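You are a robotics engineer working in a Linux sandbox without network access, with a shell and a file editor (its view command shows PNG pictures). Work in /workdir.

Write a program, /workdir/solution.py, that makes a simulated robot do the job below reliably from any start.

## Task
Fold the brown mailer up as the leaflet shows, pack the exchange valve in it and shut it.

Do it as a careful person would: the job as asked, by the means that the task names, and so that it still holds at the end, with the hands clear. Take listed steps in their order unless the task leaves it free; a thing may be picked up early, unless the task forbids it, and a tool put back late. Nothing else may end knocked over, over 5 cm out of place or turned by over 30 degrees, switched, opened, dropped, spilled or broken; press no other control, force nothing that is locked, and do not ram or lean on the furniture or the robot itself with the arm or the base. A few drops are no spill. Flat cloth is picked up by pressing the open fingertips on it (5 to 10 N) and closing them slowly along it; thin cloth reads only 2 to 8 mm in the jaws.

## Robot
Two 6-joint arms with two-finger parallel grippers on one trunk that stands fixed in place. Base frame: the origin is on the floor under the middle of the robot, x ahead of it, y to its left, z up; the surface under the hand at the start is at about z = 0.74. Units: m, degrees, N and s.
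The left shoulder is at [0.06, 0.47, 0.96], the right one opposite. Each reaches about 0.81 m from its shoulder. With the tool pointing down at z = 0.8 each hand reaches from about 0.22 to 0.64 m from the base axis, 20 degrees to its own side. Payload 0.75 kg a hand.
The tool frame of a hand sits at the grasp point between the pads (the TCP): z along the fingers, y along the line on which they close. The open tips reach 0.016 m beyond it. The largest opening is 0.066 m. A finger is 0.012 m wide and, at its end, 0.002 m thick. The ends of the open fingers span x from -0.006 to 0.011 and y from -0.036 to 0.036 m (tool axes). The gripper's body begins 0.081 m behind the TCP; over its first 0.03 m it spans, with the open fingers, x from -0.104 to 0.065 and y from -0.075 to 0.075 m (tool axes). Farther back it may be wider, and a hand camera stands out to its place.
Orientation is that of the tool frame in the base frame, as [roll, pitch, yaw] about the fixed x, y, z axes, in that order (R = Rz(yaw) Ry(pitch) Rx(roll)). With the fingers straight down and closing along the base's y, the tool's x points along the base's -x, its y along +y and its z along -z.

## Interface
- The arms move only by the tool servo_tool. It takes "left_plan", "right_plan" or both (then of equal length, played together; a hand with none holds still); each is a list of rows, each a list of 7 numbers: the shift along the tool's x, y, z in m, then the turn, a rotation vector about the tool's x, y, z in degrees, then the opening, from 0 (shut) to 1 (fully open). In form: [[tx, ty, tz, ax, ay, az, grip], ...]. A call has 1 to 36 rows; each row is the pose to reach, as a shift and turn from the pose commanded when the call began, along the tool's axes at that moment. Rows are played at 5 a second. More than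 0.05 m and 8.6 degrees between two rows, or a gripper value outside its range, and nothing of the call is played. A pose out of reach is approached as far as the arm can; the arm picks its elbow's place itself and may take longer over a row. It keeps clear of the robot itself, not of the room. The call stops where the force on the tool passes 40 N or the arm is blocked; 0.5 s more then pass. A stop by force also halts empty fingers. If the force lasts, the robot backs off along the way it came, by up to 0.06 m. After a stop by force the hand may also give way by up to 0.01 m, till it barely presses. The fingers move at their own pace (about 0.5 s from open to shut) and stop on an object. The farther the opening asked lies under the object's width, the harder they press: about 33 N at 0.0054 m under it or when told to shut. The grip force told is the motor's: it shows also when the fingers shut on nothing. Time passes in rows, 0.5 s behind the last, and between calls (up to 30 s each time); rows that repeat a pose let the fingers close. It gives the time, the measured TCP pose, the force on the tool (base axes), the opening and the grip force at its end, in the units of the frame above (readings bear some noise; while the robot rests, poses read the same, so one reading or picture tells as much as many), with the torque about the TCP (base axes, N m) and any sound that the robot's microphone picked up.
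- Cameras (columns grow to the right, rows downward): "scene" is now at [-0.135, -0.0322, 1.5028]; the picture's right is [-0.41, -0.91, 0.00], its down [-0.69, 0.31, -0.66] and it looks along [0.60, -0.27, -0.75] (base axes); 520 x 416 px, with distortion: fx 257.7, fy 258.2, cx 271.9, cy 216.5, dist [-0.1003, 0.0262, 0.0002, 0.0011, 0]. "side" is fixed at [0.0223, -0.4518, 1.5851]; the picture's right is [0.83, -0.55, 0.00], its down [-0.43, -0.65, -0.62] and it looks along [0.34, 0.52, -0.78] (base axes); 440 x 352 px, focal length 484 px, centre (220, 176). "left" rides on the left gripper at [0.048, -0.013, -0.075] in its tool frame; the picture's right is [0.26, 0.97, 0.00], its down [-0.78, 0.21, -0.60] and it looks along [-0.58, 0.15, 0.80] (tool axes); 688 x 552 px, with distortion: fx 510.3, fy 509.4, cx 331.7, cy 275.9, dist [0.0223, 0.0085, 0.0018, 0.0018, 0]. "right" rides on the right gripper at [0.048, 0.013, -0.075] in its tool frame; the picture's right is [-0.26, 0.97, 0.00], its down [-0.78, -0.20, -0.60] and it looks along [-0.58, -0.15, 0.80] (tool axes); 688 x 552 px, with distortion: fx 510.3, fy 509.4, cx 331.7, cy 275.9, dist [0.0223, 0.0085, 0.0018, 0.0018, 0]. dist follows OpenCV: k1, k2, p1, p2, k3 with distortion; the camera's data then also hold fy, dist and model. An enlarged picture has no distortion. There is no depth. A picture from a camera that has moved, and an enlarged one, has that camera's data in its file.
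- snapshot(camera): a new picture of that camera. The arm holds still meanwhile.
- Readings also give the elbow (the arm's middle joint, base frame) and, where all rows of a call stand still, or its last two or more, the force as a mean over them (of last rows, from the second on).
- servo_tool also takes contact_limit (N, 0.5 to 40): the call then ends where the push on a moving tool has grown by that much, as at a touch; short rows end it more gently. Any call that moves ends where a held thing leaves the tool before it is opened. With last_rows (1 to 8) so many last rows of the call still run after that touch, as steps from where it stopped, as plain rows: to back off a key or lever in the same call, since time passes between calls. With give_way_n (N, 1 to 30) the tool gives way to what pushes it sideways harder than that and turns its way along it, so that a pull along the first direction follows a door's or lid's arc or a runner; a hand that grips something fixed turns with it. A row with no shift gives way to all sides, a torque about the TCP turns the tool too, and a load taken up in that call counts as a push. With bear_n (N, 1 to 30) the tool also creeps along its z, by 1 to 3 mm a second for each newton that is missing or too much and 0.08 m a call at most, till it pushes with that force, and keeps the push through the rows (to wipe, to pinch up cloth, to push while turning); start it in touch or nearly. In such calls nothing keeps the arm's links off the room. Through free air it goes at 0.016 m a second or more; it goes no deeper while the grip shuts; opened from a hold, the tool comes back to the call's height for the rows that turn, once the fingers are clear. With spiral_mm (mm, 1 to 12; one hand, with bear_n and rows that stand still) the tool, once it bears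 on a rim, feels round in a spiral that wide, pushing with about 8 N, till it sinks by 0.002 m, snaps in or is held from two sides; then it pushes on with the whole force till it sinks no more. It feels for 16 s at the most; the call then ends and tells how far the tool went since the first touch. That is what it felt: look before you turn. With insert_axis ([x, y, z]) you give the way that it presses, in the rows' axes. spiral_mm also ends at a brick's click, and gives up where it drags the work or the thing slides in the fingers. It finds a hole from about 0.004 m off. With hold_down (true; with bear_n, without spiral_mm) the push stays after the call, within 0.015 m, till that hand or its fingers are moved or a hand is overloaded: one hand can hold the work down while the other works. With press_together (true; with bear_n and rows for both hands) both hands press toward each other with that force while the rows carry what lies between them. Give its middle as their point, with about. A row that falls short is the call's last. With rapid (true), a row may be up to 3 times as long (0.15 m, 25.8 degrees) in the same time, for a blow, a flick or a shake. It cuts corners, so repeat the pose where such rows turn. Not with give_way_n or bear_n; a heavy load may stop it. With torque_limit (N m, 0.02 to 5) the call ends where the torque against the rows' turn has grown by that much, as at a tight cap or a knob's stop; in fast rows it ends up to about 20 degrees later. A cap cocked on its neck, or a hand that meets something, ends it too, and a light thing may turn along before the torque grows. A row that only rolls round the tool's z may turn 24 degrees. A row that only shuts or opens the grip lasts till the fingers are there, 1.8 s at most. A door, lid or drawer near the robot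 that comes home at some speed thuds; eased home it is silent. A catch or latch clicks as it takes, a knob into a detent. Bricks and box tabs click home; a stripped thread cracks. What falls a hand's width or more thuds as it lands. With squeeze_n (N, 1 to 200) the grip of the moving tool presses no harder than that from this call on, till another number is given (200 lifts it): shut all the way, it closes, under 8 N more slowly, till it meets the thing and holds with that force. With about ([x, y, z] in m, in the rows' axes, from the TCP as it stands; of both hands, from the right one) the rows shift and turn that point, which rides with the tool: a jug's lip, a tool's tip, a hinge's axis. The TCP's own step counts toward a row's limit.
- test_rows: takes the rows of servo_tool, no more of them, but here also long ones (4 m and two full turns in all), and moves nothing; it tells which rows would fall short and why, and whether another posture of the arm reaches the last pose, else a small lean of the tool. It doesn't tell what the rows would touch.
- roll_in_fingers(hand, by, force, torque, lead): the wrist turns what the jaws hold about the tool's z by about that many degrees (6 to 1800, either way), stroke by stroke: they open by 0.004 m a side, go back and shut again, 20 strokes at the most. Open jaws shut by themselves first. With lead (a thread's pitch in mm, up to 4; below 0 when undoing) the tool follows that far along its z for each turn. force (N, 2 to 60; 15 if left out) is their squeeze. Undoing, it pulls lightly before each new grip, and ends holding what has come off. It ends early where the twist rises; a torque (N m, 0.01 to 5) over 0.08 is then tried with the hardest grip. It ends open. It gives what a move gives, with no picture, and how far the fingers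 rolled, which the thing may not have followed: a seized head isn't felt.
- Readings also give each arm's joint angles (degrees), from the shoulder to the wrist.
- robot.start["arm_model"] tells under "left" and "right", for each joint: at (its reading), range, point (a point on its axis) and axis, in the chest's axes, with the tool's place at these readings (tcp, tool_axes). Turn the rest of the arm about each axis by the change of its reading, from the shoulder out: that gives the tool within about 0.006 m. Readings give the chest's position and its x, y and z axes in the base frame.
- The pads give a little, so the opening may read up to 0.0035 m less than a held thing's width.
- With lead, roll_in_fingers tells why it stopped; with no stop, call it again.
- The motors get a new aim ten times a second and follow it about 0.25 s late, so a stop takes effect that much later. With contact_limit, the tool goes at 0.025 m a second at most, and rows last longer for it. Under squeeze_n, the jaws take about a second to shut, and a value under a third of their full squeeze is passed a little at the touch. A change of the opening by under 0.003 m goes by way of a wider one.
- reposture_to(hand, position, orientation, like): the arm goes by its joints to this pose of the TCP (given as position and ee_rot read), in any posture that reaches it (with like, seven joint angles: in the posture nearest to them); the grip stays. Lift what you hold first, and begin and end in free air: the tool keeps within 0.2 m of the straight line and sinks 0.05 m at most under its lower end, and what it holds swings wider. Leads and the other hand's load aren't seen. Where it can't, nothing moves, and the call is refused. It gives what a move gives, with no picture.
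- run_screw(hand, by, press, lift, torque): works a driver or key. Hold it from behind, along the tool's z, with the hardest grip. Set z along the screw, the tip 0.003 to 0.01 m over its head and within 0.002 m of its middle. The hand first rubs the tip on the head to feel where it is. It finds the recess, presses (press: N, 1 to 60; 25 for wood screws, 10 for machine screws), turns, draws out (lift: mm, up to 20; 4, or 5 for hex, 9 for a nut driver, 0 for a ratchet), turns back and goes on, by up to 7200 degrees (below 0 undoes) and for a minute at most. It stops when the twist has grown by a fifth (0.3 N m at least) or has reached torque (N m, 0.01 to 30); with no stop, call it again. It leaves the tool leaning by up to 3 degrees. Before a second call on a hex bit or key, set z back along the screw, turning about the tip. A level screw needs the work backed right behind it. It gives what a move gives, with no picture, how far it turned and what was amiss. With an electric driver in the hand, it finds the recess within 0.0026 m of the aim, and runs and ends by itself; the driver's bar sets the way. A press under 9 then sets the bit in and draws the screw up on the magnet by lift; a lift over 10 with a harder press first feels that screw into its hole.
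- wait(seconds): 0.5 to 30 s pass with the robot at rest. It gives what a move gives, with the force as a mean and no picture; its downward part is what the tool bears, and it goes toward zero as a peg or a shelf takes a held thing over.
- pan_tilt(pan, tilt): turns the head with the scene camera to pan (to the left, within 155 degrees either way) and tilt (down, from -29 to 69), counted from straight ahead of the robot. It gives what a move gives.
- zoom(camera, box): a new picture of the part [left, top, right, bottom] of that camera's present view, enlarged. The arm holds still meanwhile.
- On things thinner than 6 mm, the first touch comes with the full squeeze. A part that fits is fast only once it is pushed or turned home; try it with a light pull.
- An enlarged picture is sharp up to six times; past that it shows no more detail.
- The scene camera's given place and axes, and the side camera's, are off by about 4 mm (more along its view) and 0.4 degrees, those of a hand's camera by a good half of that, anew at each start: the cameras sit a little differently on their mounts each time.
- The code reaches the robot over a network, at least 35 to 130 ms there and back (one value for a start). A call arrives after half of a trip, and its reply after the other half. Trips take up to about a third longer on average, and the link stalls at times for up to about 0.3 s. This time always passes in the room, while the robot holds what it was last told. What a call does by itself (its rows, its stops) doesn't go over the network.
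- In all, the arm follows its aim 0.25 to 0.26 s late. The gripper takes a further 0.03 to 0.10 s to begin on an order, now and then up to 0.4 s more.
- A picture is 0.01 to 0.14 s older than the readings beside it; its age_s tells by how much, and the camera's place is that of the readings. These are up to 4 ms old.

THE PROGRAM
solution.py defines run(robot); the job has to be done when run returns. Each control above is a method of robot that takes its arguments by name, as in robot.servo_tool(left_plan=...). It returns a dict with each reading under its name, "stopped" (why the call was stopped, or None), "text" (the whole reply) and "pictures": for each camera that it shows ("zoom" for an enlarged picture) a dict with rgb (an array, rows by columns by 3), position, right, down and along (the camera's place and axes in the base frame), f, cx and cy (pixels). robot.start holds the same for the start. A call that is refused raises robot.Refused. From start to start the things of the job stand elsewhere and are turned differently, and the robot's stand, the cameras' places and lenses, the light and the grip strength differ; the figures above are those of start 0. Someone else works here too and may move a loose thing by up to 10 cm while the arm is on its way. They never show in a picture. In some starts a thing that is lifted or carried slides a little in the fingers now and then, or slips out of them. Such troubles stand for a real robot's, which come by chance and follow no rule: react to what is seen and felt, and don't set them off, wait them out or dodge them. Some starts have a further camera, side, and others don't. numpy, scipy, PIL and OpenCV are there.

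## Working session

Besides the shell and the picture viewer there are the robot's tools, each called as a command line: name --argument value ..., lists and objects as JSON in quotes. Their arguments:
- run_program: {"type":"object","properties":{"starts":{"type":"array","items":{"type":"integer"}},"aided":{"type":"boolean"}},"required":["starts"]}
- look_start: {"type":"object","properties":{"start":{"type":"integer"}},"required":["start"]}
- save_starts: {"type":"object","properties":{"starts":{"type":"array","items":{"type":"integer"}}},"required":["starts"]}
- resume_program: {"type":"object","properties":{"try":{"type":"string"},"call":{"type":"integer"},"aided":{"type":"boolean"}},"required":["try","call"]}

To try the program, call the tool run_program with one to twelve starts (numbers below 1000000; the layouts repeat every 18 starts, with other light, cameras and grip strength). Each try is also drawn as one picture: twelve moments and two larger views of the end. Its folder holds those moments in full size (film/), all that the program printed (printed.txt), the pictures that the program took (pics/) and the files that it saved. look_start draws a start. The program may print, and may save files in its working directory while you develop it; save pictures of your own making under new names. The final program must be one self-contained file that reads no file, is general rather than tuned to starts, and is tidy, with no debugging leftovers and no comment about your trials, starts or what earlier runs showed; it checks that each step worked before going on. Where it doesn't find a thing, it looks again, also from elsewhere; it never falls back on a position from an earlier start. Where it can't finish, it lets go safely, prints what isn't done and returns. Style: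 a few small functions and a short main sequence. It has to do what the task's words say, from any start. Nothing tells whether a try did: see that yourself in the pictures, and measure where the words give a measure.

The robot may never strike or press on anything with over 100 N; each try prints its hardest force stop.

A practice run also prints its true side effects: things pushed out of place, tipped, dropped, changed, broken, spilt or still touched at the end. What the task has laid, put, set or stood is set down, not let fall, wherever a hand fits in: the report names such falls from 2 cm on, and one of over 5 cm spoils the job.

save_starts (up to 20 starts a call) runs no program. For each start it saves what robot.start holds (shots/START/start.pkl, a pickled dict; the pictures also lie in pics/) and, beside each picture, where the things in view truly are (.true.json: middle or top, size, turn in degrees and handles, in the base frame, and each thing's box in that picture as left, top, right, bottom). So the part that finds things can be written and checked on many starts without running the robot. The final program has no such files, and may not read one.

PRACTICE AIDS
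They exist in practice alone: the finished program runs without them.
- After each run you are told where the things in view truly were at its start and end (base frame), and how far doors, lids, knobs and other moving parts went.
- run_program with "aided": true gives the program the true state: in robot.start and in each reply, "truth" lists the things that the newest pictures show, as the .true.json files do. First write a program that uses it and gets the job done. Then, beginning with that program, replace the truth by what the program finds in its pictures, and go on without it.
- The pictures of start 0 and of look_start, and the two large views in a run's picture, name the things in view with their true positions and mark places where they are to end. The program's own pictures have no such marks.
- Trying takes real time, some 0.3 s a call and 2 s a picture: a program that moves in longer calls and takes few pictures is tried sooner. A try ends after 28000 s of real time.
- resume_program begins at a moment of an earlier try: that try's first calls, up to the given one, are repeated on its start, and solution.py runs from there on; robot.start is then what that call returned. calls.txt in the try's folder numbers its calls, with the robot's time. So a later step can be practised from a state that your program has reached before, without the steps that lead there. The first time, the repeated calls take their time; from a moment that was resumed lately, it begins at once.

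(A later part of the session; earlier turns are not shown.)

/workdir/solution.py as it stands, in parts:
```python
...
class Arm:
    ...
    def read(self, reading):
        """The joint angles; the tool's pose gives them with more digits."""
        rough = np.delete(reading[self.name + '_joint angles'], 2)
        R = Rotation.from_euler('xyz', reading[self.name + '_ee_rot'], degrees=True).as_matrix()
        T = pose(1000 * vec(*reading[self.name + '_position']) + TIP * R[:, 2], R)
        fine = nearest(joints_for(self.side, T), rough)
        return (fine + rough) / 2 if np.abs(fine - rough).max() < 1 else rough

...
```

```bash
cd /workdir && cat mkfinal && ./mkfinal && wc solution.py && python -c "import ast;ast.parse(open('solution.py').read())" && sed -n 1,420p solution.py
```

```text
#!/usr/bin/env python
import re,py_compile
s=''.join(open('/workdir/p/%s.py'%n).read() for n in('a_base','b_sight','b_survey','c_steps','d_main'))
s=s.replace("return note('done: '+job)","return")
s=re.sub(r"^( *)tell\(c,wall,\[s\]\); ",r"\1",s,flags=re.M)
s=re.sub(r"; (tell|fine|note|started)\(.*$","",s,flags=re.M)
s=re.sub(r"^ *(tell|fine|note|started)\(.*\n","",s,flags=re.M)
assert not re.search(r"\b(tell|fine|note|started|trace|xyyaw|f)\(",s)
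open('/workdir/solution.py','w').write(s); py_compile.compile('/workdir/solution.py',doraise=True)
for i,l in enumerate(s.split('\n'),1):
    if len(l)>120: print(i,len(l),l.strip()[:200])
print(s.count('\n'),'lines')
1370 lines
 1370  8556 62823 solution.py
"""Folds the roll-end mailer as its leaflet shows, packs the exchange valve and shuts the lid.

Lengths are in mm and angles in degrees. Most poses are given in the box frame: its origin is on the
table under the middle of the box's bottom, X points to the right, Y to the lid and Z up.
"""
import re

import cv2
import numpy as np
from scipy.spatial.transform import Rotation

TABLE = 740.0
LEFT, RIGHT = -1, 1
SIDES = (LEFT, RIGHT)
NAME = {LEFT: 'left', RIGHT: 'right'}


class Trouble(Exception):
    """A step did not go as it should."""


# ---------------------------------------------------------------- poses

def vec(*values):
    return np.array(values, float)


def unit(v):
    return np.asarray(v, float) / np.linalg.norm(v)


def turn(rotvec):
    return cv2.Rodrigues(np.radians(np.asarray(rotvec, float)))[0]


def rotvec(R):
    return Rotation.from_matrix(R).as_rotvec(degrees=True)


def rx(a):
    return turn([a, 0, 0])


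def ry(a):
    return turn([0, a, 0])


def rz(a):
    return turn([0, 0, a])


def pose(p=(0, 0, 0), R=np.eye(3)):
    T = np.eye(4)
    T[:3, :3], T[:3, 3] = R, p
    return T


def place(x, y, yaw):
    """A pose on the table, in the base frame."""
    return pose((x, y, TABLE), rz(yaw))


def heading(T):
    return np.degrees(np.arctan2(T[1, 0], T[0, 0]))


def carry(T, points):
    return np.asarray(points, float) @ T[:3, :3].T + T[:3, 3]


def tool(side, out=0, back=0, spin=0):
    """Fingers down, closing along Y, camera outward; then spun, leaned outward and leaned back."""
    return rx(-back) @ ry(side * out) @ rz(side * spin) @ np.diag([side, -side, -1.0])


# ---------------------------------------------------------------- the mailer

CARD = 3.0
WALL = [(-95, 59), (95, 59), (95, 117), (-95, 117)]
NOTCH = [(10.6, 117), (9, 111), (5, 107.5), (0, 106.3), (-5, 107.5), (-9, 111), (-10.6, 117)]
EAR = [(95, 62.4), (146, 62.4), (149.8, 66), (149.8, 99.2), (124, 113.3), (95, 115.3)]
INNER = [(163, 57), (219, 53.5), (219, 42.5), (222.3, 40.5), (222.3, 22), (219, 20)]
WING = [(87.2, 119.3), (94, 120), (100, 122.7), (106, 127), (112, 133), (124, 148.5), (136, 168),
        (136, 207.5), (87.2, 224.5)]
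FLAP = [(82.5, 231.3), (82.5, 260), (81, 269), (76, 277), (69, 281.7), (60, 283)]


def panels():
    """name -> (parent, direction away from the crease, the crease's place on it, outline when flat)"""
    def rect(x0, x1, y0, y1):
        return np.array([(x0, y0), (x1, y0), (x1, y1), (x0, y1)], float)

    table = {
        'bottom': (None, (0, 0), 0, rect(-98.3, 98.3, -59, 59)),
        'front': ('bottom', (0, -1), 59, np.array(WALL[:3] + NOTCH + WALL[3:]) * (1, -1)),
        'back': ('bottom', (0, 1), 59, rect(-95, 95, 59, 117.2)),
        'lid': ('back', (0, 1), 117.2, rect(-87.2, 87.2, 117.2, 231.3)),
        'flap': ('lid', (0, 1), 231.3, np.vstack([FLAP, np.array(FLAP[::-1]) * (-1, 1)]))}
    for s in SIDES:
        for name, parent, at, outline in (
                ('front ear', 'front', 95, np.array(EAR) * (1, -1)),
                ('back ear', 'back', 95, np.array(EAR)),
                ('outer', 'bottom', 98.3, rect(98.3, 156.4, -60.5, 60.5)),
                ('top', ('outer', s), 156.4, rect(156.4, 163, -57, 57)),
                ('inner', ('top', s), 163, np.vstack([INNER, np.array(INNER[::-1]) * (1, -1)])),
                ('wing', 'lid', 87.2, np.array(WING))):
            table[name, s] = (parent, (s, 0), at, outline * (s, 1))
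    return table


PANELS = panels()


def side_creases(side):
    return ('outer', side), ('top', side), ('inner', side)


def folded(name, angles):
    """Takes a panel from the flat blank to where it is with the creases at these angles."""
    parent, away, at, _ = PANELS[name]
    if parent is None:
        return np.eye(4)
    R = turn(vec(away[1], -away[0], 0) * angles.get(name, 0))
    crease = vec(away[0] * at, away[1] * at, CARD / 2)
    return folded(parent, angles) @ pose(crease - R @ crease, R)


# ---------------------------------------------------------------- the arms

UPPER, ELBOW_SET, FOREARM, HAND, TIP, JAWS = 300.0, 60.0, 300.0, 215.6, 16.0, 66.0
FLANGE = ry(90)
SAG = vec(0, .17, .15, .8, .5, .5)          # degrees a joint hangs, per N m of weight
SOFT = vec(.53, .23, .215, 1, .7, 1.2)      # degrees a joint gives, per N m of load
STICK = vec(.25, .15, .42, .12, .12, .25)   # degrees a joint trails by its friction
STICK_LOAD = vec(0, .085, 0, 0, 0, 0)       # and per N m of weight
LOWEST, HIGHEST = vec(-175, -104, 2, -175, -105, -175), vec(175, 70, 178, 175, 126, 175)


def shoulder(side):
    return vec(60, -470 * side, 960)


def chain(side, q):
    """The pose of the fingertips, and a point and the axis of each joint."""
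    top = shoulder(side)
    R0 = rz(side * q[0])
    R1 = R0 @ ry(q[1])
    R2 = R1 @ ry(q[2] - 90)
    R3 = R2 @ rx(side * q[3])
    R4 = R3 @ ry(q[4])
    R = R4 @ rx(side * q[5]) @ FLANGE
    elbow = top + R1 @ (ELBOW_SET, 0, UPPER)
    wrist = elbow + FOREARM * R2[:, 0]
    axes = [side * R0[:, 2], R0[:, 1], R1[:, 1], side * R2[:, 0], R3[:, 1], side * R4[:, 0]]
    return pose(wrist + HAND * R[:, 2], R), np.array([top, top, elbow, wrist, wrist, wrist]), np.array(axes)


def joints_for(side, T):
    """The two sets of joint angles that put the fingertips at T: with the wrist bent as usual, and flipped."""
    d = T[:3, 3] - HAND * T[:3, 2] - shoulder(side)
    reach, upper = np.linalg.norm(d), np.hypot(ELBOW_SET, UPPER)
    if reach > upper + FOREARM:
        raise Trouble(f'a place is out of the {NAME[side]} arm\'s reach')
    bend = np.degrees(np.arctan2(ELBOW_SET, UPPER))
    q0 = np.degrees(np.arctan2(d[1], d[0]))
    q1 = 90 - bend - np.degrees(np.arctan2(d[2], np.hypot(d[0], d[1]))
                                + np.arccos((upper ** 2 + reach ** 2 - FOREARM ** 2) / (2 * upper * reach)))
    q2 = 180 + bend - np.degrees(np.arccos((upper ** 2 + FOREARM ** 2 - reach ** 2) / (2 * upper * FOREARM)))
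    a, b, c = Rotation.from_matrix((rz(q0) @ ry(q1 + q2 - 90)).T @ T[:3, :3] @ FLANGE.T).as_euler('XYX', True)
    return np.array([(side * q0, q1, q2, side * a, b, side * c),
                     (side * q0, q1, q2, side * (a - 180 * np.sign(a)), -b, side * (c - 180 * np.sign(c)))])


def nearest(postures, q):
    return postures[np.abs(postures - q).sum(1).argmin()]


class Arm:
    """One arm: how its readings differ from the truth, and what it was last told."""

    def __init__(self, side, reading):
        self.side, self.name = side, NAME[side]
        self.offset, self.base, self.holds = np.zeros(6), np.eye(4), 0
        self.rest(reading)

    def rest(self, reading):
        """At the start and after a stop, the arm is told to be where it is."""
        self.play, self.force = np.zeros(6), np.zeros(3)
        self.q = self.read(reading)
        self.told = chain(self.side, self.q)[0]
        self.grip = min(JAWS, 1000 * reading[self.name + '_width'])

    def read(self, reading):
        """The joint angles; the tool's pose gives them with more digits."""
        rough = np.delete(reading[self.name + '_joint angles'], 2)
        R = Rotation.from_euler('xyz', reading[self.name + '_ee_rot'], degrees=True).as_matrix()
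        T = pose(1000 * vec(*reading[self.name + '_position']) + TIP * R[:, 2], R)
        fine = nearest(joints_for(self.side, T), rough)
        return (fine + rough) / 2 if np.abs(fine - rough).max() < 1 else rough

    def true_pose(self, q):
        return self.base @ chain(self.side, q + self.offset)[0]

    def solve(self, T):
        """The joint readings at which the fingertips truly are at T."""
        return joints_for(self.side, np.linalg.inv(self.base) @ T) - self.offset

    def order(self):
        """The pose to ask for, so that the soft joints come to rest at self.q, pushing with self.force."""
        T, points, axes = chain(self.side, self.q)
        masses = ((1, .8, points[1:3].mean(0)), (2, .7, points[2:4].mean(0)),
                  (5, .85, points[3] + 75 * T[:3, 2] - 10 * T[:3, 0]))
        weight = sum(np.cross(axes, at - points)[:, 2] * -9.81e-3 * kg * (np.arange(6) <= last)
                     for last, kg, at in masses)
        load = np.cross(axes, T[:3, 3] - points) @ self.force / 1000
        lead = SOFT * load - SAG * weight + self.play * (STICK + STICK_LOAD * np.abs(weight))
        if np.any(self.q + lead < LOWEST) or np.any(self.q + lead > HIGHEST):
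            raise Trouble(f'a joint of the {self.name} arm would reach its end')
        return chain(self.side, self.q + lead)[0]


def tcp(T):
    return (T[:3, 3] - TIP * T[:3, 2]) / 1000


def one_row(T, goal):
    """As much of the way from one pose to another as a row may go."""
    shift, spin = goal[:3, 3] - T[:3, 3], rotvec(T[:3, :3].T @ goal[:3, :3])
    part = 1 / max(1, np.linalg.norm(shift) / 47, np.linalg.norm(spin) / 8.4)
    return pose(T[:3, 3] + part * shift, T[:3, :3] @ turn(part * spin))


class Cell:
    """The robot with both arms, and what is known of the mailer."""

    def __init__(self, robot):
        self.robot, self.reading = robot, robot.start
        self.arms = {s: Arm(s, robot.start) for s in SIDES}
        self.box, self.angles, self.valve = place(360, 0, -90), dict.fromkeys(PANELS, 0.0), None
        self.head, self.overview, self.clicked = np.eye(4), None, False

    def call(self, control, **arguments):
        reply = getattr(self.robot, control)(**arguments)
        if 'left_position' in reply:
            self.reading = reply
        self.clicked |= bool(re.search(r'heard:.*click', reply.get('text', '')))
        return reply

    def tips(self, side):
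        """Where the fingertips are, in the box frame."""
        arm = self.arms[side]
        return np.linalg.inv(self.box) @ arm.true_pose(arm.read(self.reading))

    def aim(self, side):
        """Where the fingertips were sent, in the box frame."""
        arm = self.arms[side]
        return np.linalg.inv(self.box) @ arm.true_pose(arm.q)

    def width(self, side):
        return 1000 * self.reading[NAME[side] + '_width']

    def jump(self, side, T, flip=False):
        """Goes by the joints, through free air, to a pose in the base frame; flip bends the wrist the other way."""
        arm = self.arms[side]
        q = arm.solve(T)[int(flip)]
        arm.play, arm.q, arm.force = np.sign(q - arm.read(self.reading)), q, np.zeros(3)
        T = arm.told = arm.order()
        self.call('reposture_to', hand=arm.name, position=tcp(T).tolist(), like=np.insert(q, 2, 0).tolist(),
                  orientation=Rotation.from_matrix(T[:3, :3]).as_euler('xyz', True).tolist())

    def steps(self, side, way, speed):
        """Cuts a list of waypoints into rows of (pose, opening, force), all in the box frame."""
        arm, rows = self.arms[side], []
        T, grip, force = self.aim(side), arm.grip, self.box[:3, :3].T @ arm.force
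        for point in way:
            goal = point['T'] if 'T' in point else pose(point.get('p', T[:3, 3]), point.get('R', T[:3, :3]))
            shift = goal[:3, 3] + point.get('by', 0) - T[:3, 3]
            spin = rotvec(T[:3, :3].T @ goal[:3, :3])
            opening, push = point.get('grip', grip) - grip, np.subtract(point.get('force', force), force)
            count = max(point.get('rows', 1), int(np.ceil(max(
                np.linalg.norm(shift) * 5 / point.get('speed', speed) + np.linalg.norm(push) / 10,
                np.linalg.norm(spin) / 6.5 + np.linalg.norm(push) / 20))))
            rows += [(pose(T[:3, 3] + shift * k, T[:3, :3] @ turn(spin * k)), grip + opening * k, force + push * k)
                     for k in np.arange(1, count + 1) / count]
            T, grip, force = rows[-1]
        return rows

    def plan(self, side, rows):
        """Turns rows into those that servo_tool takes."""
        arm = self.arms[side]
        start, plan = arm.told, []
        for T, arm.grip, force in rows:
            q = nearest(arm.solve(self.box @ T), arm.q)
            arm.play = np.clip(arm.play + (q - arm.q) / .08, -1, 1)
            arm.q, arm.force = q, self.box[:3, :3] @ force
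            arm.holds *= arm.grip < 1
            goal = arm.told = one_row(arm.told, arm.order())
            plan.append([*(start[:3, :3].T @ (tcp(goal) - tcp(start))),
                         *rotvec(start[:3, :3].T @ goal[:3, :3]), np.clip(arm.grip / JAWS, 0, 1)])
        return np.round(plan, 6).tolist()

    def move(self, ways, speed=150, **options):
        """Moves the hands along their waypoints: dicts of T or p and R, by, grip, force, rows and speed."""
        rows = {s: self.steps(s, way, speed) for s, way in ways.items()}
        while count := max(map(len, rows.values())):
            rows = {s: own + own[-1:] * (count - len(own)) for s, own in rows.items()}
            plans = {NAME[s] + '_plan': self.plan(s, own[:36]) for s, own in rows.items()}
            stopped = self.call('servo_tool', **plans, **options)['stopped']
            if any(self.width(s) < arm.holds for s, arm in self.arms.items()):
                raise Trouble('a hand has lost its hold')
            if not stopped:
                rows = {s: own[36:] for s, own in rows.items()}
                continue
            if 'left the tool' not in stopped:
                raise Trouble(f'a move was stopped ({stopped})')
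            # Card that slides between the fingers counts as a thing let go, and both arms go slack where they are.
            row = int(re.search(r'in row (\d+)|$', stopped).group(1) or 36)
            left = {s: rows[s][min(row, count) - 1:] if s in rows else self.steps(s, [{}], speed) for s in SIDES}
            for s, arm in self.arms.items():
                arm.rest(self.reading)
                arm.grip = left[s][0][1]
            rows = {s: self.steps(s, [{}] + [dict(T=T, grip=grip, force=force) for T, grip, force in own], 200)
                    for s, own in left.items()}


# ---------------------------------------------------------------- sight

SLAB_EDGE, SLAB_TOP = 180, 835      # the robot's own slab, which hides the near edge of the table
SLOTS = [np.array([(89.6, 19), (94, 19), (94, 43.6), (89.6, 43.6)]) * (x, y) for x in SIDES for y in SIDES]
MAP_SIZE = 320


def panel_map():
    """The flat blank at two pixels to the mm: the number of the panel there, or -1."""
    numbers = np.full((4 * MAP_SIZE, 4 * MAP_SIZE), -1, np.int16)
    for number, outline in [(k, p[3]) for k, p in enumerate(PANELS.values())] + [(-1, slot) for slot in SLOTS]:
        cv2.fillPoly(numbers, [np.round(2 * (outline + MAP_SIZE)).astype(np.int32)], number)
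    return numbers


PANEL_MAP = panel_map()


def panel_at(points):
    cell = np.clip(np.round(2 * (points[..., :2] + MAP_SIZE)), 0, 4 * MAP_SIZE - 1).astype(int)
    return PANEL_MAP[cell[..., 1], cell[..., 0]]


def rim():
    """Points along all edges: their panel, place, direction, outward direction and the crease they lie on."""
    names, rows = list(PANELS), []
    for own, loop in [(k, p[3]) for k, p in enumerate(PANELS.values())] + [(0, slot) for slot in SLOTS]:
        for a, b in zip(loop, np.roll(loop, -1, 0)):
            along, count = unit(b - a), round(np.linalg.norm(b - a) / 5)
            for p in a + (b - a) * (np.arange(count)[:, None] + .5) / count:
                out = along[::-1] * (1, -1)
                out *= 1 if panel_at(p - 1.5 * out) == own else -1
                other = panel_at(p + out)
                joined = other >= 0 and PANELS[names[max(own, other)]][0] == names[min(own, other)]
                rows.append((own, p, along, out, max(own, other) if joined else 0))
    return [np.array(column) for column in zip(*rows)]


RIM_PANEL, RIM, RIM_ALONG, RIM_OUT, RIM_CREASE = rim()


class Picture:
    """A picture without distortion, and the pose of its camera in the base frame."""

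    def __init__(self, data, correction=np.eye(4)):
        self.f, self.centre, rgb = data['f'], vec(data['cx'], data['cy']) - .5, np.asarray(data['rgb'])
        if 'dist' in data:
            lens = np.array([(self.f, 0, self.centre[0]), (0, self.f, self.centre[1]), (0, 0, 1)])
            rgb = cv2.undistort(rgb, lens + np.diag([0, data['fy'] - self.f, 0]), vec(*data['dist']), None, lens)
        axes = Rotation.from_matrix(np.column_stack([data['right'], data['down'], data['along']])).as_matrix()
        self.pose = pose(1000 * vec(*data['position']), axes) @ correction
        red, _, blue = cv2.split(cv2.GaussianBlur(rgb.astype(np.float32), (0, 0), .7))
        brown = np.clip(((red - blue) / (red + blue + 20) - .09) / .06, 0, 1)
        card = np.median(red[(brown == 1) & (red > 70)]) if (brown * red).max() > 70 else 160
        dark = cv2.morphologyEx((red < .27 * card).astype(np.uint8), cv2.MORPH_OPEN, np.ones((7, 7)))
        clear = 1 - cv2.dilate(dark, np.ones((7, 7)))
        self.layers = np.dstack([red / card, blue / card, brown, clear]).astype(np.float32)

    def pixels(self, points, camera):
        local = (points - camera[:3, 3]) @ camera[:3, :3]
        return self.centre + self.f * local[..., :2] / np.maximum(local[..., 2:], 1)

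    def from_above(self, image, grid):
        """Samples one of the picture's layers at a grid of points in the base frame."""
        return cv2.remap(image, self.pixels(grid, self.pose).astype(np.float32), None, cv2.INTER_LINEAR)


class Outline:
    """Those of the mailer's edges that a camera would see."""

    def __init__(self, picture, camera, box, angles):
        self.picture, self.chosen = picture, slice(None)
        frames = self.frames(box, angles)
        back = np.linalg.inv(frames)
        eyes = back[:, :3] @ camera[:, 3]
        self.flat = np.c_[RIM, CARD * (eyes[RIM_PANEL, 2] > CARD / 2), np.ones(len(RIM))]
        points = self.points(frames)
        rays = (points @ back[:, :3, :3].transpose(0, 2, 1)) + back[:, None, :3, 3] - eyes[:, None]
        part = (CARD / 2 - eyes[:, None, 2]) / (rays[..., 2] + 1e-9)
        number = np.arange(len(PANELS))[:, None]
        hidden = (panel_at(eyes[:, None] + part[..., None] * rays) == number) & (part > 0) & (part < .997)
        eye = camera[:3, 3]
        behind_slab = (eye + (points - eye) * ((SLAB_TOP - eye[2]) / (points[:, 2:] - eye[2])))[:, 0] < SLAB_EDGE + 8
        bent = np.array([abs(angles.get(name, 0)) > 35 or name == 'bottom' for name in PANELS])
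        self.at = picture.pixels(points, camera)
        along, out = (picture.pixels(points + (frames[RIM_PANEL, :3, :2] @ way[..., None])[..., 0], camera) - self.at
                      for way in (RIM_ALONG, RIM_OUT))
        normal = along[:, ::-1] * (1, -1) / (np.linalg.norm(along, axis=1, keepdims=True) + 1e-9)
        normal *= np.sign((normal * out).sum(1, keepdims=True))
        self.chosen = (~(hidden & (number != RIM_PANEL)).any(0) & bent[RIM_CREASE]
                       & ~(behind_slab & (points[:, 2] < SLAB_TOP))
                       & (self.at > 3).all(1) & (self.at < vec(*picture.layers.shape[1::-1]) - 4).all(1))
        self.at, self.normal = self.at[self.chosen], normal[self.chosen]

    @staticmethod
```

```bash
cd /workdir && sed -n 420,860p solution.py
```

```text
    @staticmethod
    def frames(box, angles):
        return box @ np.array([folded(name, angles) for name in PANELS])

    def points(self, frames):
        return (frames[RIM_PANEL[self.chosen], :3] @ self.flat[self.chosen, :, None])[..., 0]

    def moved(self, camera, box, angles):
        """How many pixels each point moves outward when the model changes to this."""
        return ((self.picture.pixels(self.points(self.frames(box, angles)), camera) - self.at) * self.normal).sum(1)

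    def search(self, reach):
        """Looks across each edge for the rim of brown card: how far out it is, how plain, and if the view is clear."""
        if not len(self.at):
            return np.zeros((3, 0))
        step = max(.5, reach / 16)
        offsets = np.arange(-round(reach / step) - 3, round(reach / step) + 4) * step
        line = cv2.remap(self.picture.layers, (self.at[:, None] + self.normal[:, None] * offsets[:, None])
                         .astype(np.float32), None, cv2.INTER_LINEAR)
        inside, outside = (line[:, 1:-5] + line[:, :-6]) / 2, (line[:, 5:-1] + line[:, 6:]) / 2
        clear = inside[..., 3] * outside[..., 3]
        strength = np.linalg.norm((inside - outside)[..., :2], axis=2) * inside[..., 2] * clear
        if reach > 10:
            strength = (inside[..., 2] - outside[..., 2]).clip(0) * clear
        offsets = offsets[3:-3]
        best = (strength * np.exp(-(offsets / reach) ** 2)).argmax(1)[:, None]
        peak = np.take_along_axis(strength, best, 1)
        near = (strength - .6 * peak).clip(0) * (np.abs(offsets - offsets[best]) <= 3 * step) + 1e-12
        return near @ offsets / near.sum(1), peak[:, 0], clear[:, len(offsets) // 2]

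    def support(self, reach=2):
        """For each point, from -1 (no edge is there) to 1 (one is); 0 where the robot is in the way."""
        _, strength, clear = self.search(reach)
        return np.clip(np.log((strength + .01) / .11), -1, 1) * clear


def fit(pictures, model, spread, reaches, x=None):
    """Changes the numbers x until the model's edges lie on those in the pictures.

    model(x) gives (camera, box, angles) for each picture; spread tells how far each number may be from zero.
    """
    x = np.zeros(len(spread)) if x is None else x
    for reach in reaches:
        outlines = [Outline(picture, *view) for picture, view in zip(pictures, model(x))]
        gap, strength, _ = np.hstack([outline.search(reach) for outline in outlines])
        slopes = np.column_stack([np.hstack([outline.moved(*view) for outline, view in zip(outlines, model(x + d))])
                                  for d in .1 * np.eye(len(x))]) / .1
        noise, change = max(.6, reach / 5), np.zeros(len(x))
        for _ in range(4):
            weight = np.clip(strength / .25, 0, 1) ** 2 / (noise ** 2 + (gap - slopes @ change) ** 2) / 4
            change = np.linalg.solve(slopes.T * weight @ slopes + np.diag(spread ** -2),
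                                     slopes.T * weight @ gap - x / spread ** 2)
        x = x + change
    return x


def agreement(pictures, views):
    """The share of the model's edges in clear view that the pictures show."""
    support = np.hstack([Outline(picture, *view).support() for picture, view in zip(pictures, views)])
    return (support > 0).sum() / max(100, (support != 0).sum())


def grid(frame, size, step, height):
    """Rows of points on a level square round a frame's origin."""
    x, y = np.meshgrid(*[np.arange(-round(size / step), round(size / step) + 1) * step] * 2)
    return carry(frame, np.dstack([x, y, np.full(x.shape, height)]))


def silhouette(picture, frame, solids, size, step, height):
    """What some solids, given by their corners in a frame, hide of the grid there."""
    eye, half = carry(np.linalg.inv(frame), picture.pose[:3, 3]), round(size / step)
    shape = np.zeros((2 * half + 1, 2 * half + 1), np.uint8)
    for corners in solids:
        p = eye + (corners - eye) * (height - eye[2]) / (corners[:, 2:] - eye[2])
        cv2.fillConvexPoly(shape, cv2.convexHull(np.round(8 * (p[:, :2] / step + half)).astype(np.int32)), 1, shift=3)
    return shape


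def match(picture, image, pattern, near, reach, step, height, yaws):
    """Where a pattern, seen from above, fits a layer of the picture best; and how well, up to 1."""
    best = (-np.inf, None)
    for yaw in yaws:
        frame = place(*near, yaw)
        shape = pattern(frame).astype(np.float32)
        points = grid(frame, reach + step * (len(shape) // 2), step, height)
        scores = cv2.matchTemplate(picture.from_above(image, points), shape, cv2.TM_CCORR) / shape.clip(0).sum()
        _, score, _, at = cv2.minMaxLoc(scores)
        if score > best[0]:
            best = score, frame @ pose((*(vec(*at) - len(scores) // 2) * step, 0))
    return best[::-1]


def solids(angles):
    return [carry(folded(name, angles), [(*p, z) for p in outline for z in (0, CARD)])
            for name, (*_, outline) in PANELS.items()]


def search_mailer(picture, angles):
    """Finds the mailer by the shape that it hides of the table."""
    def pattern(frame):
        shape = silhouette(picture, frame, parts, 390, 6, CARD)
        return 2.0 * shape - cv2.dilate(shape, np.ones((7, 7)))

    parts = solids(angles)
    return match(picture, picture.layers[..., 2].copy(), pattern, (340, 80), 300, 6, CARD, range(-150, -29, 3))


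def block(xs, ys, zs):
    return np.array([(x, y, z) for x in xs for y in ys for z in zs], float)


def search_valve(picture):
    """Finds the valve by its two white end blocks and its blue body."""
    def pattern(frame):
        tops, ends, body = (silhouette(picture, frame, parts, 95, step, 30) for parts in (
            [block((s * 44, s * 66), (-25, 25), (46,)) for s in SIDES],
            [block((s * 44, s * 66), (-25, 25), (0, 46)) for s in SIDES], [block((-42, -20), (-15, 15), (15, 42))]))
        white = (tops + ends * (1 - body)) / 2
        around = cv2.dilate(ends, np.ones((2 * round(5 / step) + 1,) * 2)) - ends
        return np.dstack([white - around * white.sum() / around.sum(), body * (1 - tops)])

    red, blue, *_ = cv2.split(picture.layers)
    image = np.dstack([np.minimum(red, blue), np.clip(((blue - red) / (blue + red + .1) - .2) / .2, 0, 1)])
    where, yaws = place(420, -100, 0), np.arange(0, 360, 6)
    for reach, step in ((340, 4), (20, 2), (4, 1)):
        where, quality = match(picture, image, pattern, where[:2, 3], reach, step, 30, yaws)
        yaws = heading(where) + np.arange(-6, 7) * step / 2
    return where, quality


def shifted(box, x):
    return box @ pose((x[0], x[1], 0), rz(x[2]))


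def score(pictures, box, angles, reach=2):
    return sum(Outline(picture, picture.pose, box, angles).support(reach).sum() for picture in pictures)


def cover(picture, box, angles):
    """How many square cm of brown the model covers in a picture, less those of anything else."""
    image = (2 * picture.layers[..., 2] - 1) * picture.layers[..., 3]
    shape = silhouette(picture, box, solids(angles), 400, 4, CARD)
    return .16 * (picture.from_above(image, grid(box, 400, 4, CARD)) * shape).sum()


def scan(pictures, box, angles, name, span):
    """The angle of one crease, within a span round the present one, at which the pictures show most edges."""
    step = 2 if name in ('back', 'lid') else 3
    tried = [a for a in angles[name] + step * np.arange(-(span // step), span // step + 1) if -45 < a < 135]
    return max(tried, key=lambda a: score(pictures, box, {**angles, name: a}, 3) - .08 * abs(a - angles[name]))


def refine(pictures, box, angles, loose, reaches):
    """Fits the mailer's place and its creases; those named in loose may change more than the others."""
    names = list(PANELS)[1:]

    def state(x):
        return shifted(box, x), {name: angles[name] + change for name, change in zip(names, x[3:])}

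    spread = vec(20, 20, 10, *[8 if name in loose else 1.5 for name in names])
    return state(fit(pictures, lambda x: [(p.pose, *state(x)) for p in pictures], spread, reaches))


def track(pictures, box, angles, guesses):
    """Follows the mailer from how it last was; each guess tells how some creases may have changed since."""
    found = []
    for guess in guesses:
        now = {**angles, **guess}
        here = shifted(box, fit(pictures, lambda x: [(p.pose, shifted(box, x), now) for p in pictures],
                                vec(20, 20, 10), (20, 12, 8, 5, 3)))
        for name in [*guess, *guess]:
            now[name] = scan(pictures, here, now, name, 18)
        found.append(refine(pictures, here, now, guess, (8, 6, 4, 3, 2, 2)))
    return max(found, key=lambda state: score(pictures, *state) + cover(pictures[0], *state))


# ---------------------------------------------------------------- looking

OVERVIEW, WIDE_VIEW = (140, 110, 400, 318), (70, 60, 470, 380)
# Joint angles at which a hand's camera looks at the blank from different sides.
VIEWS = ((35, -5, 125, -20, 25, -90), (35, 15, 120, -85, -15, -55), (80, 15, 115, -80, 40, -140),
         (55, 25, 70, -25, 95, -70), (50, 30, 70, 10, 90, 25), (85, -5, 110, -20, 70, 10), (85, 15, 120, 75, -50, 90))


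def zoom(c, box):
    return Picture(c.call('zoom', camera='scene', box=[int(v) for v in box])['pictures']['zoom'], c.head)


def close_up(c):
    """A picture that the mailer nearly fills."""
    extent = np.mgrid[-240:241:480, -130:291:420, 0:1].reshape(3, -1).T
    if c.angles['back'] > 45:
        extent = np.array([(-240, -100, 0), (240, -100, 0), (-150, 100, 240), (150, 100, 240)])
    at = OVERVIEW[:2] + c.overview.pixels(carry(c.box, extent), c.overview.pose) / 2
    middle, half = (at.max(0) + at.min(0)) / 2, max(np.ptp(at, axis=0) / (10, 8)) * vec(5, 4)
    return zoom(c, np.r_[middle - half, middle + half])


def snapshot(c, arm):
    return Picture(c.call('snapshot', camera=arm.name)['pictures'][arm.name])


def table_views(c):
    """The usual picture of the table; then, with the arms drawn back, a wider one and one from each hand."""
    c.overview = zoom(c, OVERVIEW)
    yield c.overview
    for s in SIDES:
        c.jump(s, place(330, -430 * s, -90) @ pose((0, 0, 260), tool(s)))
    yield zoom(c, WIDE_VIEW)
    for s, arm in c.arms.items():
        picture, q = snapshot(c, arm), arm.read(c.reading)
        picture.pose = arm.true_pose(q) @ np.linalg.inv(chain(s, q)[0]) @ picture.pose
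        yield picture


def find(c, name, search, least):
    for picture in table_views(c):
        where, quality = search(picture)
        if quality > least:
            return where
    raise Trouble(f'the {name} is not to be seen')


def find_mailer(c):
    c.box = find(c, 'mailer', lambda picture: search_mailer(picture, c.angles), .55)


def find_valve(c):
    """Gives the valve's place in the box frame."""
    c.valve = find(c, 'valve', search_valve, .33)
    return np.linalg.inv(c.box) @ c.valve


def look(c, *guesses):
    """Brings the mailer's place and creases up to date; if it is not near where it was, it is searched for."""
    for lost in (False, True):
        if lost:
            find_mailer(c)
        picture = close_up(c)
        box, angles = track([picture], c.box, c.angles, guesses or [{}])
        if agreement([picture], [(picture.pose, box, angles)]) > .65:
            c.box, c.angles = box, angles
            return
    raise Trouble('the mailer does not look as it should')


def survey(c):
    """Finds the blank, and corrects the scene camera's pose by its known shape."""
    for s in SIDES:
        enter(c, s, tool(s, 25))
    c.call('pan_tilt', pan=0, tilt=52)
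    find_mailer(c)
    pictures = [c.overview, close_up(c)]

    def model(x):
        return [(p.pose @ pose(x[3:6], turn(x[6:])), shifted(c.box, x), {}) for p in pictures]

    x = fit(pictures, model, vec(50, 50, 20, 4, 4, 6, .4, .4, .4), (12, 8, 5, 3, 2, 2))
    c.box, c.head = shifted(c.box, x), pose(x[3:6], turn(x[6:]))


def calibrate(c, side):
    """Finds how an arm's readings differ from the truth, from its hand camera's pictures of the flat blank."""
    arm, pictures, postures, blank = c.arms[side], [], [], c.box
    arm.offset, arm.base = np.zeros(6), np.eye(4)
    for q in VIEWS:
        c.jump(side, chain(side, q)[0], q[4] < 0)
        postures.append(arm.read(c.call('wait', seconds=.7)))
        pictures.append(snapshot(c, arm))
    mounts = [np.linalg.inv(chain(side, q)[0]) @ p.pose for q, p in zip(postures, pictures)]

    def model(x):
        arm.offset = x[:6]
        arm.base = pose(shoulder(side) + x[6:9], turn((*x[9:11], 0))) @ pose(-shoulder(side))
        return [(arm.true_pose(q) @ mount @ pose(x[11:14], turn(x[14:])), blank, {})
                for q, mount in zip(postures, mounts)]

    spread = vec(3, 1, 1, 4, 4, 4, 10, 10, 4, .4, .4, 2.5, 2.5, 2.5, .25, .25, .25)
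    quality = agreement(pictures, model(fit(pictures, model, spread, (90, 70, 50, 35, 24, 16, 10, 6, 4, 3, 2, 2))))
    c.jump(side, place(345, -290 * side, -90) @ pose((0, 0, 200), tool(side, 25)))
    look(c)
    return quality > .7 and apart(blank, c.box) < 3


def apart(a, b):
    """How far two places of the mailer lie apart, at its side walls."""
    return np.linalg.norm(carry(a - b, [(-200, 0, 0), (200, 0, 0)]), axis=1).max()


# ---------------------------------------------------------------- moves

FREE = dict(force=(0, 0, 0), rows=2)
WALL_PLACE, VALVE_ASIDE = place(420, 0, -90), place(576, -290, -90)


def corner(R, grip=0, toward=(0, 0, -1)):
    """From the middle of the fingertips to the lowest inner corner of the finger that lies that way."""
    y = R[:, 1] * np.sign(R[:, 1] @ toward + 1e-9)
    return y * grip / 2 + R[:, 0] * (2.5 + 6 * np.clip(-10 * R[2, 0], -1, 1))


def rest_place(side):
    return vec(side * 290, -15, 200)


def enter(c, side, R, flip=False):
    """Takes up an orientation out at the side, where the hand has room to swing."""
    for detour in (tool(side, 25), tool(side, 50), None):
        try:
            return c.jump(side, c.box @ pose(rest_place(side), R), flip)
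        except c.robot.Refused:
            if detour is None:
                raise
            c.jump(side, c.box @ pose(rest_place(side) + (0, 0, 30), detour))


def grab(c, side, way, least=1, most=4.5):
    """Goes along the waypoints, shuts the jaws and checks that they hold something of the right width."""
    c.move({side: way + [dict(grip=0, rows=5), dict(rows=2)]})
    if not least < c.width(side) < most:
        raise Trouble(f'the {NAME[side]} hand has missed its grip')
    c.arms[side].holds = least


def back_off(c, s):
    """Sets the valve down if the hand holds it, lets go and goes out of the way, back along the fingers."""
    arm = c.arms[s]
    loaded, arm.holds = 20 < arm.holds < c.width(s), 0
    if loaded:
        c.move({s: [dict(by=vec(0, 0, 12 - c.aim(s)[2, 3]), grip=0)]}, contact_limit=15)
    T = c.aim(s)
    if np.linalg.norm(T[:3, 3] - rest_place(s)) > 60:
        c.move({s: [dict(grip=min(JAWS, arm.grip + 15 * (arm.grip > 1)), rows=3), dict(T=T @ pose((0, 0, -75))),
                    dict(by=vec(s * 40, 0, 50)), dict(p=rest_place(s))]}, speed=100, squeeze_n=200)
    enter(c, s, tool(s, 25))


def withdraw(c):
    """Takes both hands out of the way after a step has gone wrong; one that is held up tries again."""
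    for arm in c.arms.values():
        arm.holds *= 20 < arm.holds < c.width(arm.side)
        arm.rest(c.reading)
    busy = list(SIDES)
    for s in 3 * SIDES:
        try:
            if s in busy:
                back_off(c, s)
                busy.remove(s)
        except (Trouble, c.robot.Refused):
            for arm in c.arms.values():
                arm.rest(c.reading)


def press(c, spots, force):
    """Puts shut fingertips on the card and presses; spots gives a point and an orientation for each hand."""
    ways = {}
    for s, (spot, R) in spots.items():
        enter(c, s, R)
        p = vec(0, 0, 2 * abs(R[2, 1])) + spot - corner(R)
        ways[s] = [dict(p=(p[0] + s * 40, p[1] - 30, 125), grip=0), dict(p=p + (0, 0, 10)), dict(p=p, speed=30),
                   dict(force=(0, 0, -force), rows=3)]
    c.move(ways)


def hold_bottom(c, s, force=22):
    """One hand holds the box down by its bottom, leaning away from the other's work."""
    press(c, {s: ((s * 22, -15, CARD), tool(s, 29, -7, 180))}, force)


def let_go(c, *sides):
    c.move({s: [FREE, dict(by=vec(0, 0, 10), speed=50), dict(by=vec(s * 40, -25, 110)),
                dict(p=rest_place(s), speed=190)] for s in sides})


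def slide(c, goal, forces):
    """Both hands move on as they are, and take the blank along."""
    step = np.linalg.inv(c.box) @ goal
    ways = {}
    for s in SIDES:
        T = step @ c.aim(s)
        rub = -.4 * forces[s][2] * unit(T[:3, 3] - c.aim(s)[:3, 3])
        ways[s] = [dict(force=forces[s] + rub, rows=3), dict(T=T, rows=20), dict(force=forces[s], rows=2)]
    c.move(ways, speed=190)
    c.box = goal


def drag(c, goal):
    """Slides the mailer over the table, with the fingertips on two spots that are in easy reach all the way."""
    blank = c.angles['back'] < 20
    flat = ((128, 0), (195, 0), (0, 0), (64, 0), (122, 85), (108, 185))[:6 if blank else 2]
    spots = np.array([(s * x, y, CARD) if c.angles['outer', s] < 45 else (s * 95, -25, 61)
                      for s in SIDES for x, y in flat])
    x, y, _ = np.stack([carry(T, spots) for T in (c.box, goal)]).T
    left, right = ((np.hypot(x - 360, y + 140 * s) + 20 * (290 - x).clip(0)).max(1) for s in SIDES)
    cost = left[:, None] + right + 20 * (255 - (y[:, None] - y).min(2)).clip(0)
    R = rz((heading(goal) - heading(c.box)) / 2)
    best = np.unravel_index(cost.argmin(), cost.shape)
    press(c, {s: (spots[k], R @ tool(s, 29, 10 if blank else -5)) for s, k in zip(SIDES, best)}, 6)
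    slide(c, goal, {s: (0, 0, -6) for s in SIDES})
    let_go(c, *SIDES)


def scoop(side, lean, back=0):
    """Closing along X with the camera to the back, leaned so that the outer finger is a ramp."""
    return ry(side * lean) @ tool(side, 0, back, 90)


def push_edge(c, side, spot, R):
    """Sets the outer fingertip on the table and pushes it against a cut edge; the other hand takes up the push.

    Gives the way from the spot on the edge to the middle of the fingertips.
    """
    inward, hold = vec(-side, 0, 0), c.box[:3, :3].T @ c.arms[-side].force
    off = -corner(R, 40, -inward)
    start = spot - 5 * inward + off
    enter(c, side, R, flip=True)
    c.move({side: [dict(p=start + (0, 0, 110), grip=40), dict(p=start + (0, 0, 8)), dict(p=start, speed=20),
                   dict(force=(0, 0, -5), rows=2)]})
    off[2] = c.tips(side)[2, 3]
    c.move({side: [dict(p=spot - 5 * inward + off, force=4 * inward - (0, 0, 5), rows=2), dict(p=spot + off, rows=3),
                   dict(force=13 * inward - (0, 0, 5), rows=4)],
            -side: [dict(rows=5), dict(force=hold - 8 * inward, rows=4)]})
    return off


def raise_wing(c):
    """Lifts the left wing by friction: the fingertip keeps pushing on its edge and swings up round the crease."""
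    wing, spot = ('wing', LEFT), vec(-136, 188, 0)
    press(c, {RIGHT: ((-5, 185, CARD), tool(RIGHT, 35, -15))}, 15)
    off, way = push_edge(c, LEFT, spot, scoop(LEFT, 15, 4)), [dict(force=(13, 0, 0), rows=2)]
    for a in range(3, 40, 3):
        T, lift = folded(wing, {wing: a}), np.interp(a, (0, 15, 25, 45), (1.3, 4.3, 4.3, 2.4))
        way.append(dict(p=carry(T, spot) + off, force=T[:3, :3] @ (13, 0, lift)))
    c.move({LEFT: way + [dict(rows=8)]})
    c.move({LEFT: [FREE, dict(by=vec(-30, 0, 25), speed=80), dict(by=vec(-30, 0, 80)), dict(p=rest_place(LEFT))],
            RIGHT: [dict(force=(0, 0, -15), rows=2)]})
    let_go(c, RIGHT)


def wing_grasp(back, wing, depth=111):
    """The left hand's pose when it pinches the left wing, with the back wall and the wing at these angles."""
```

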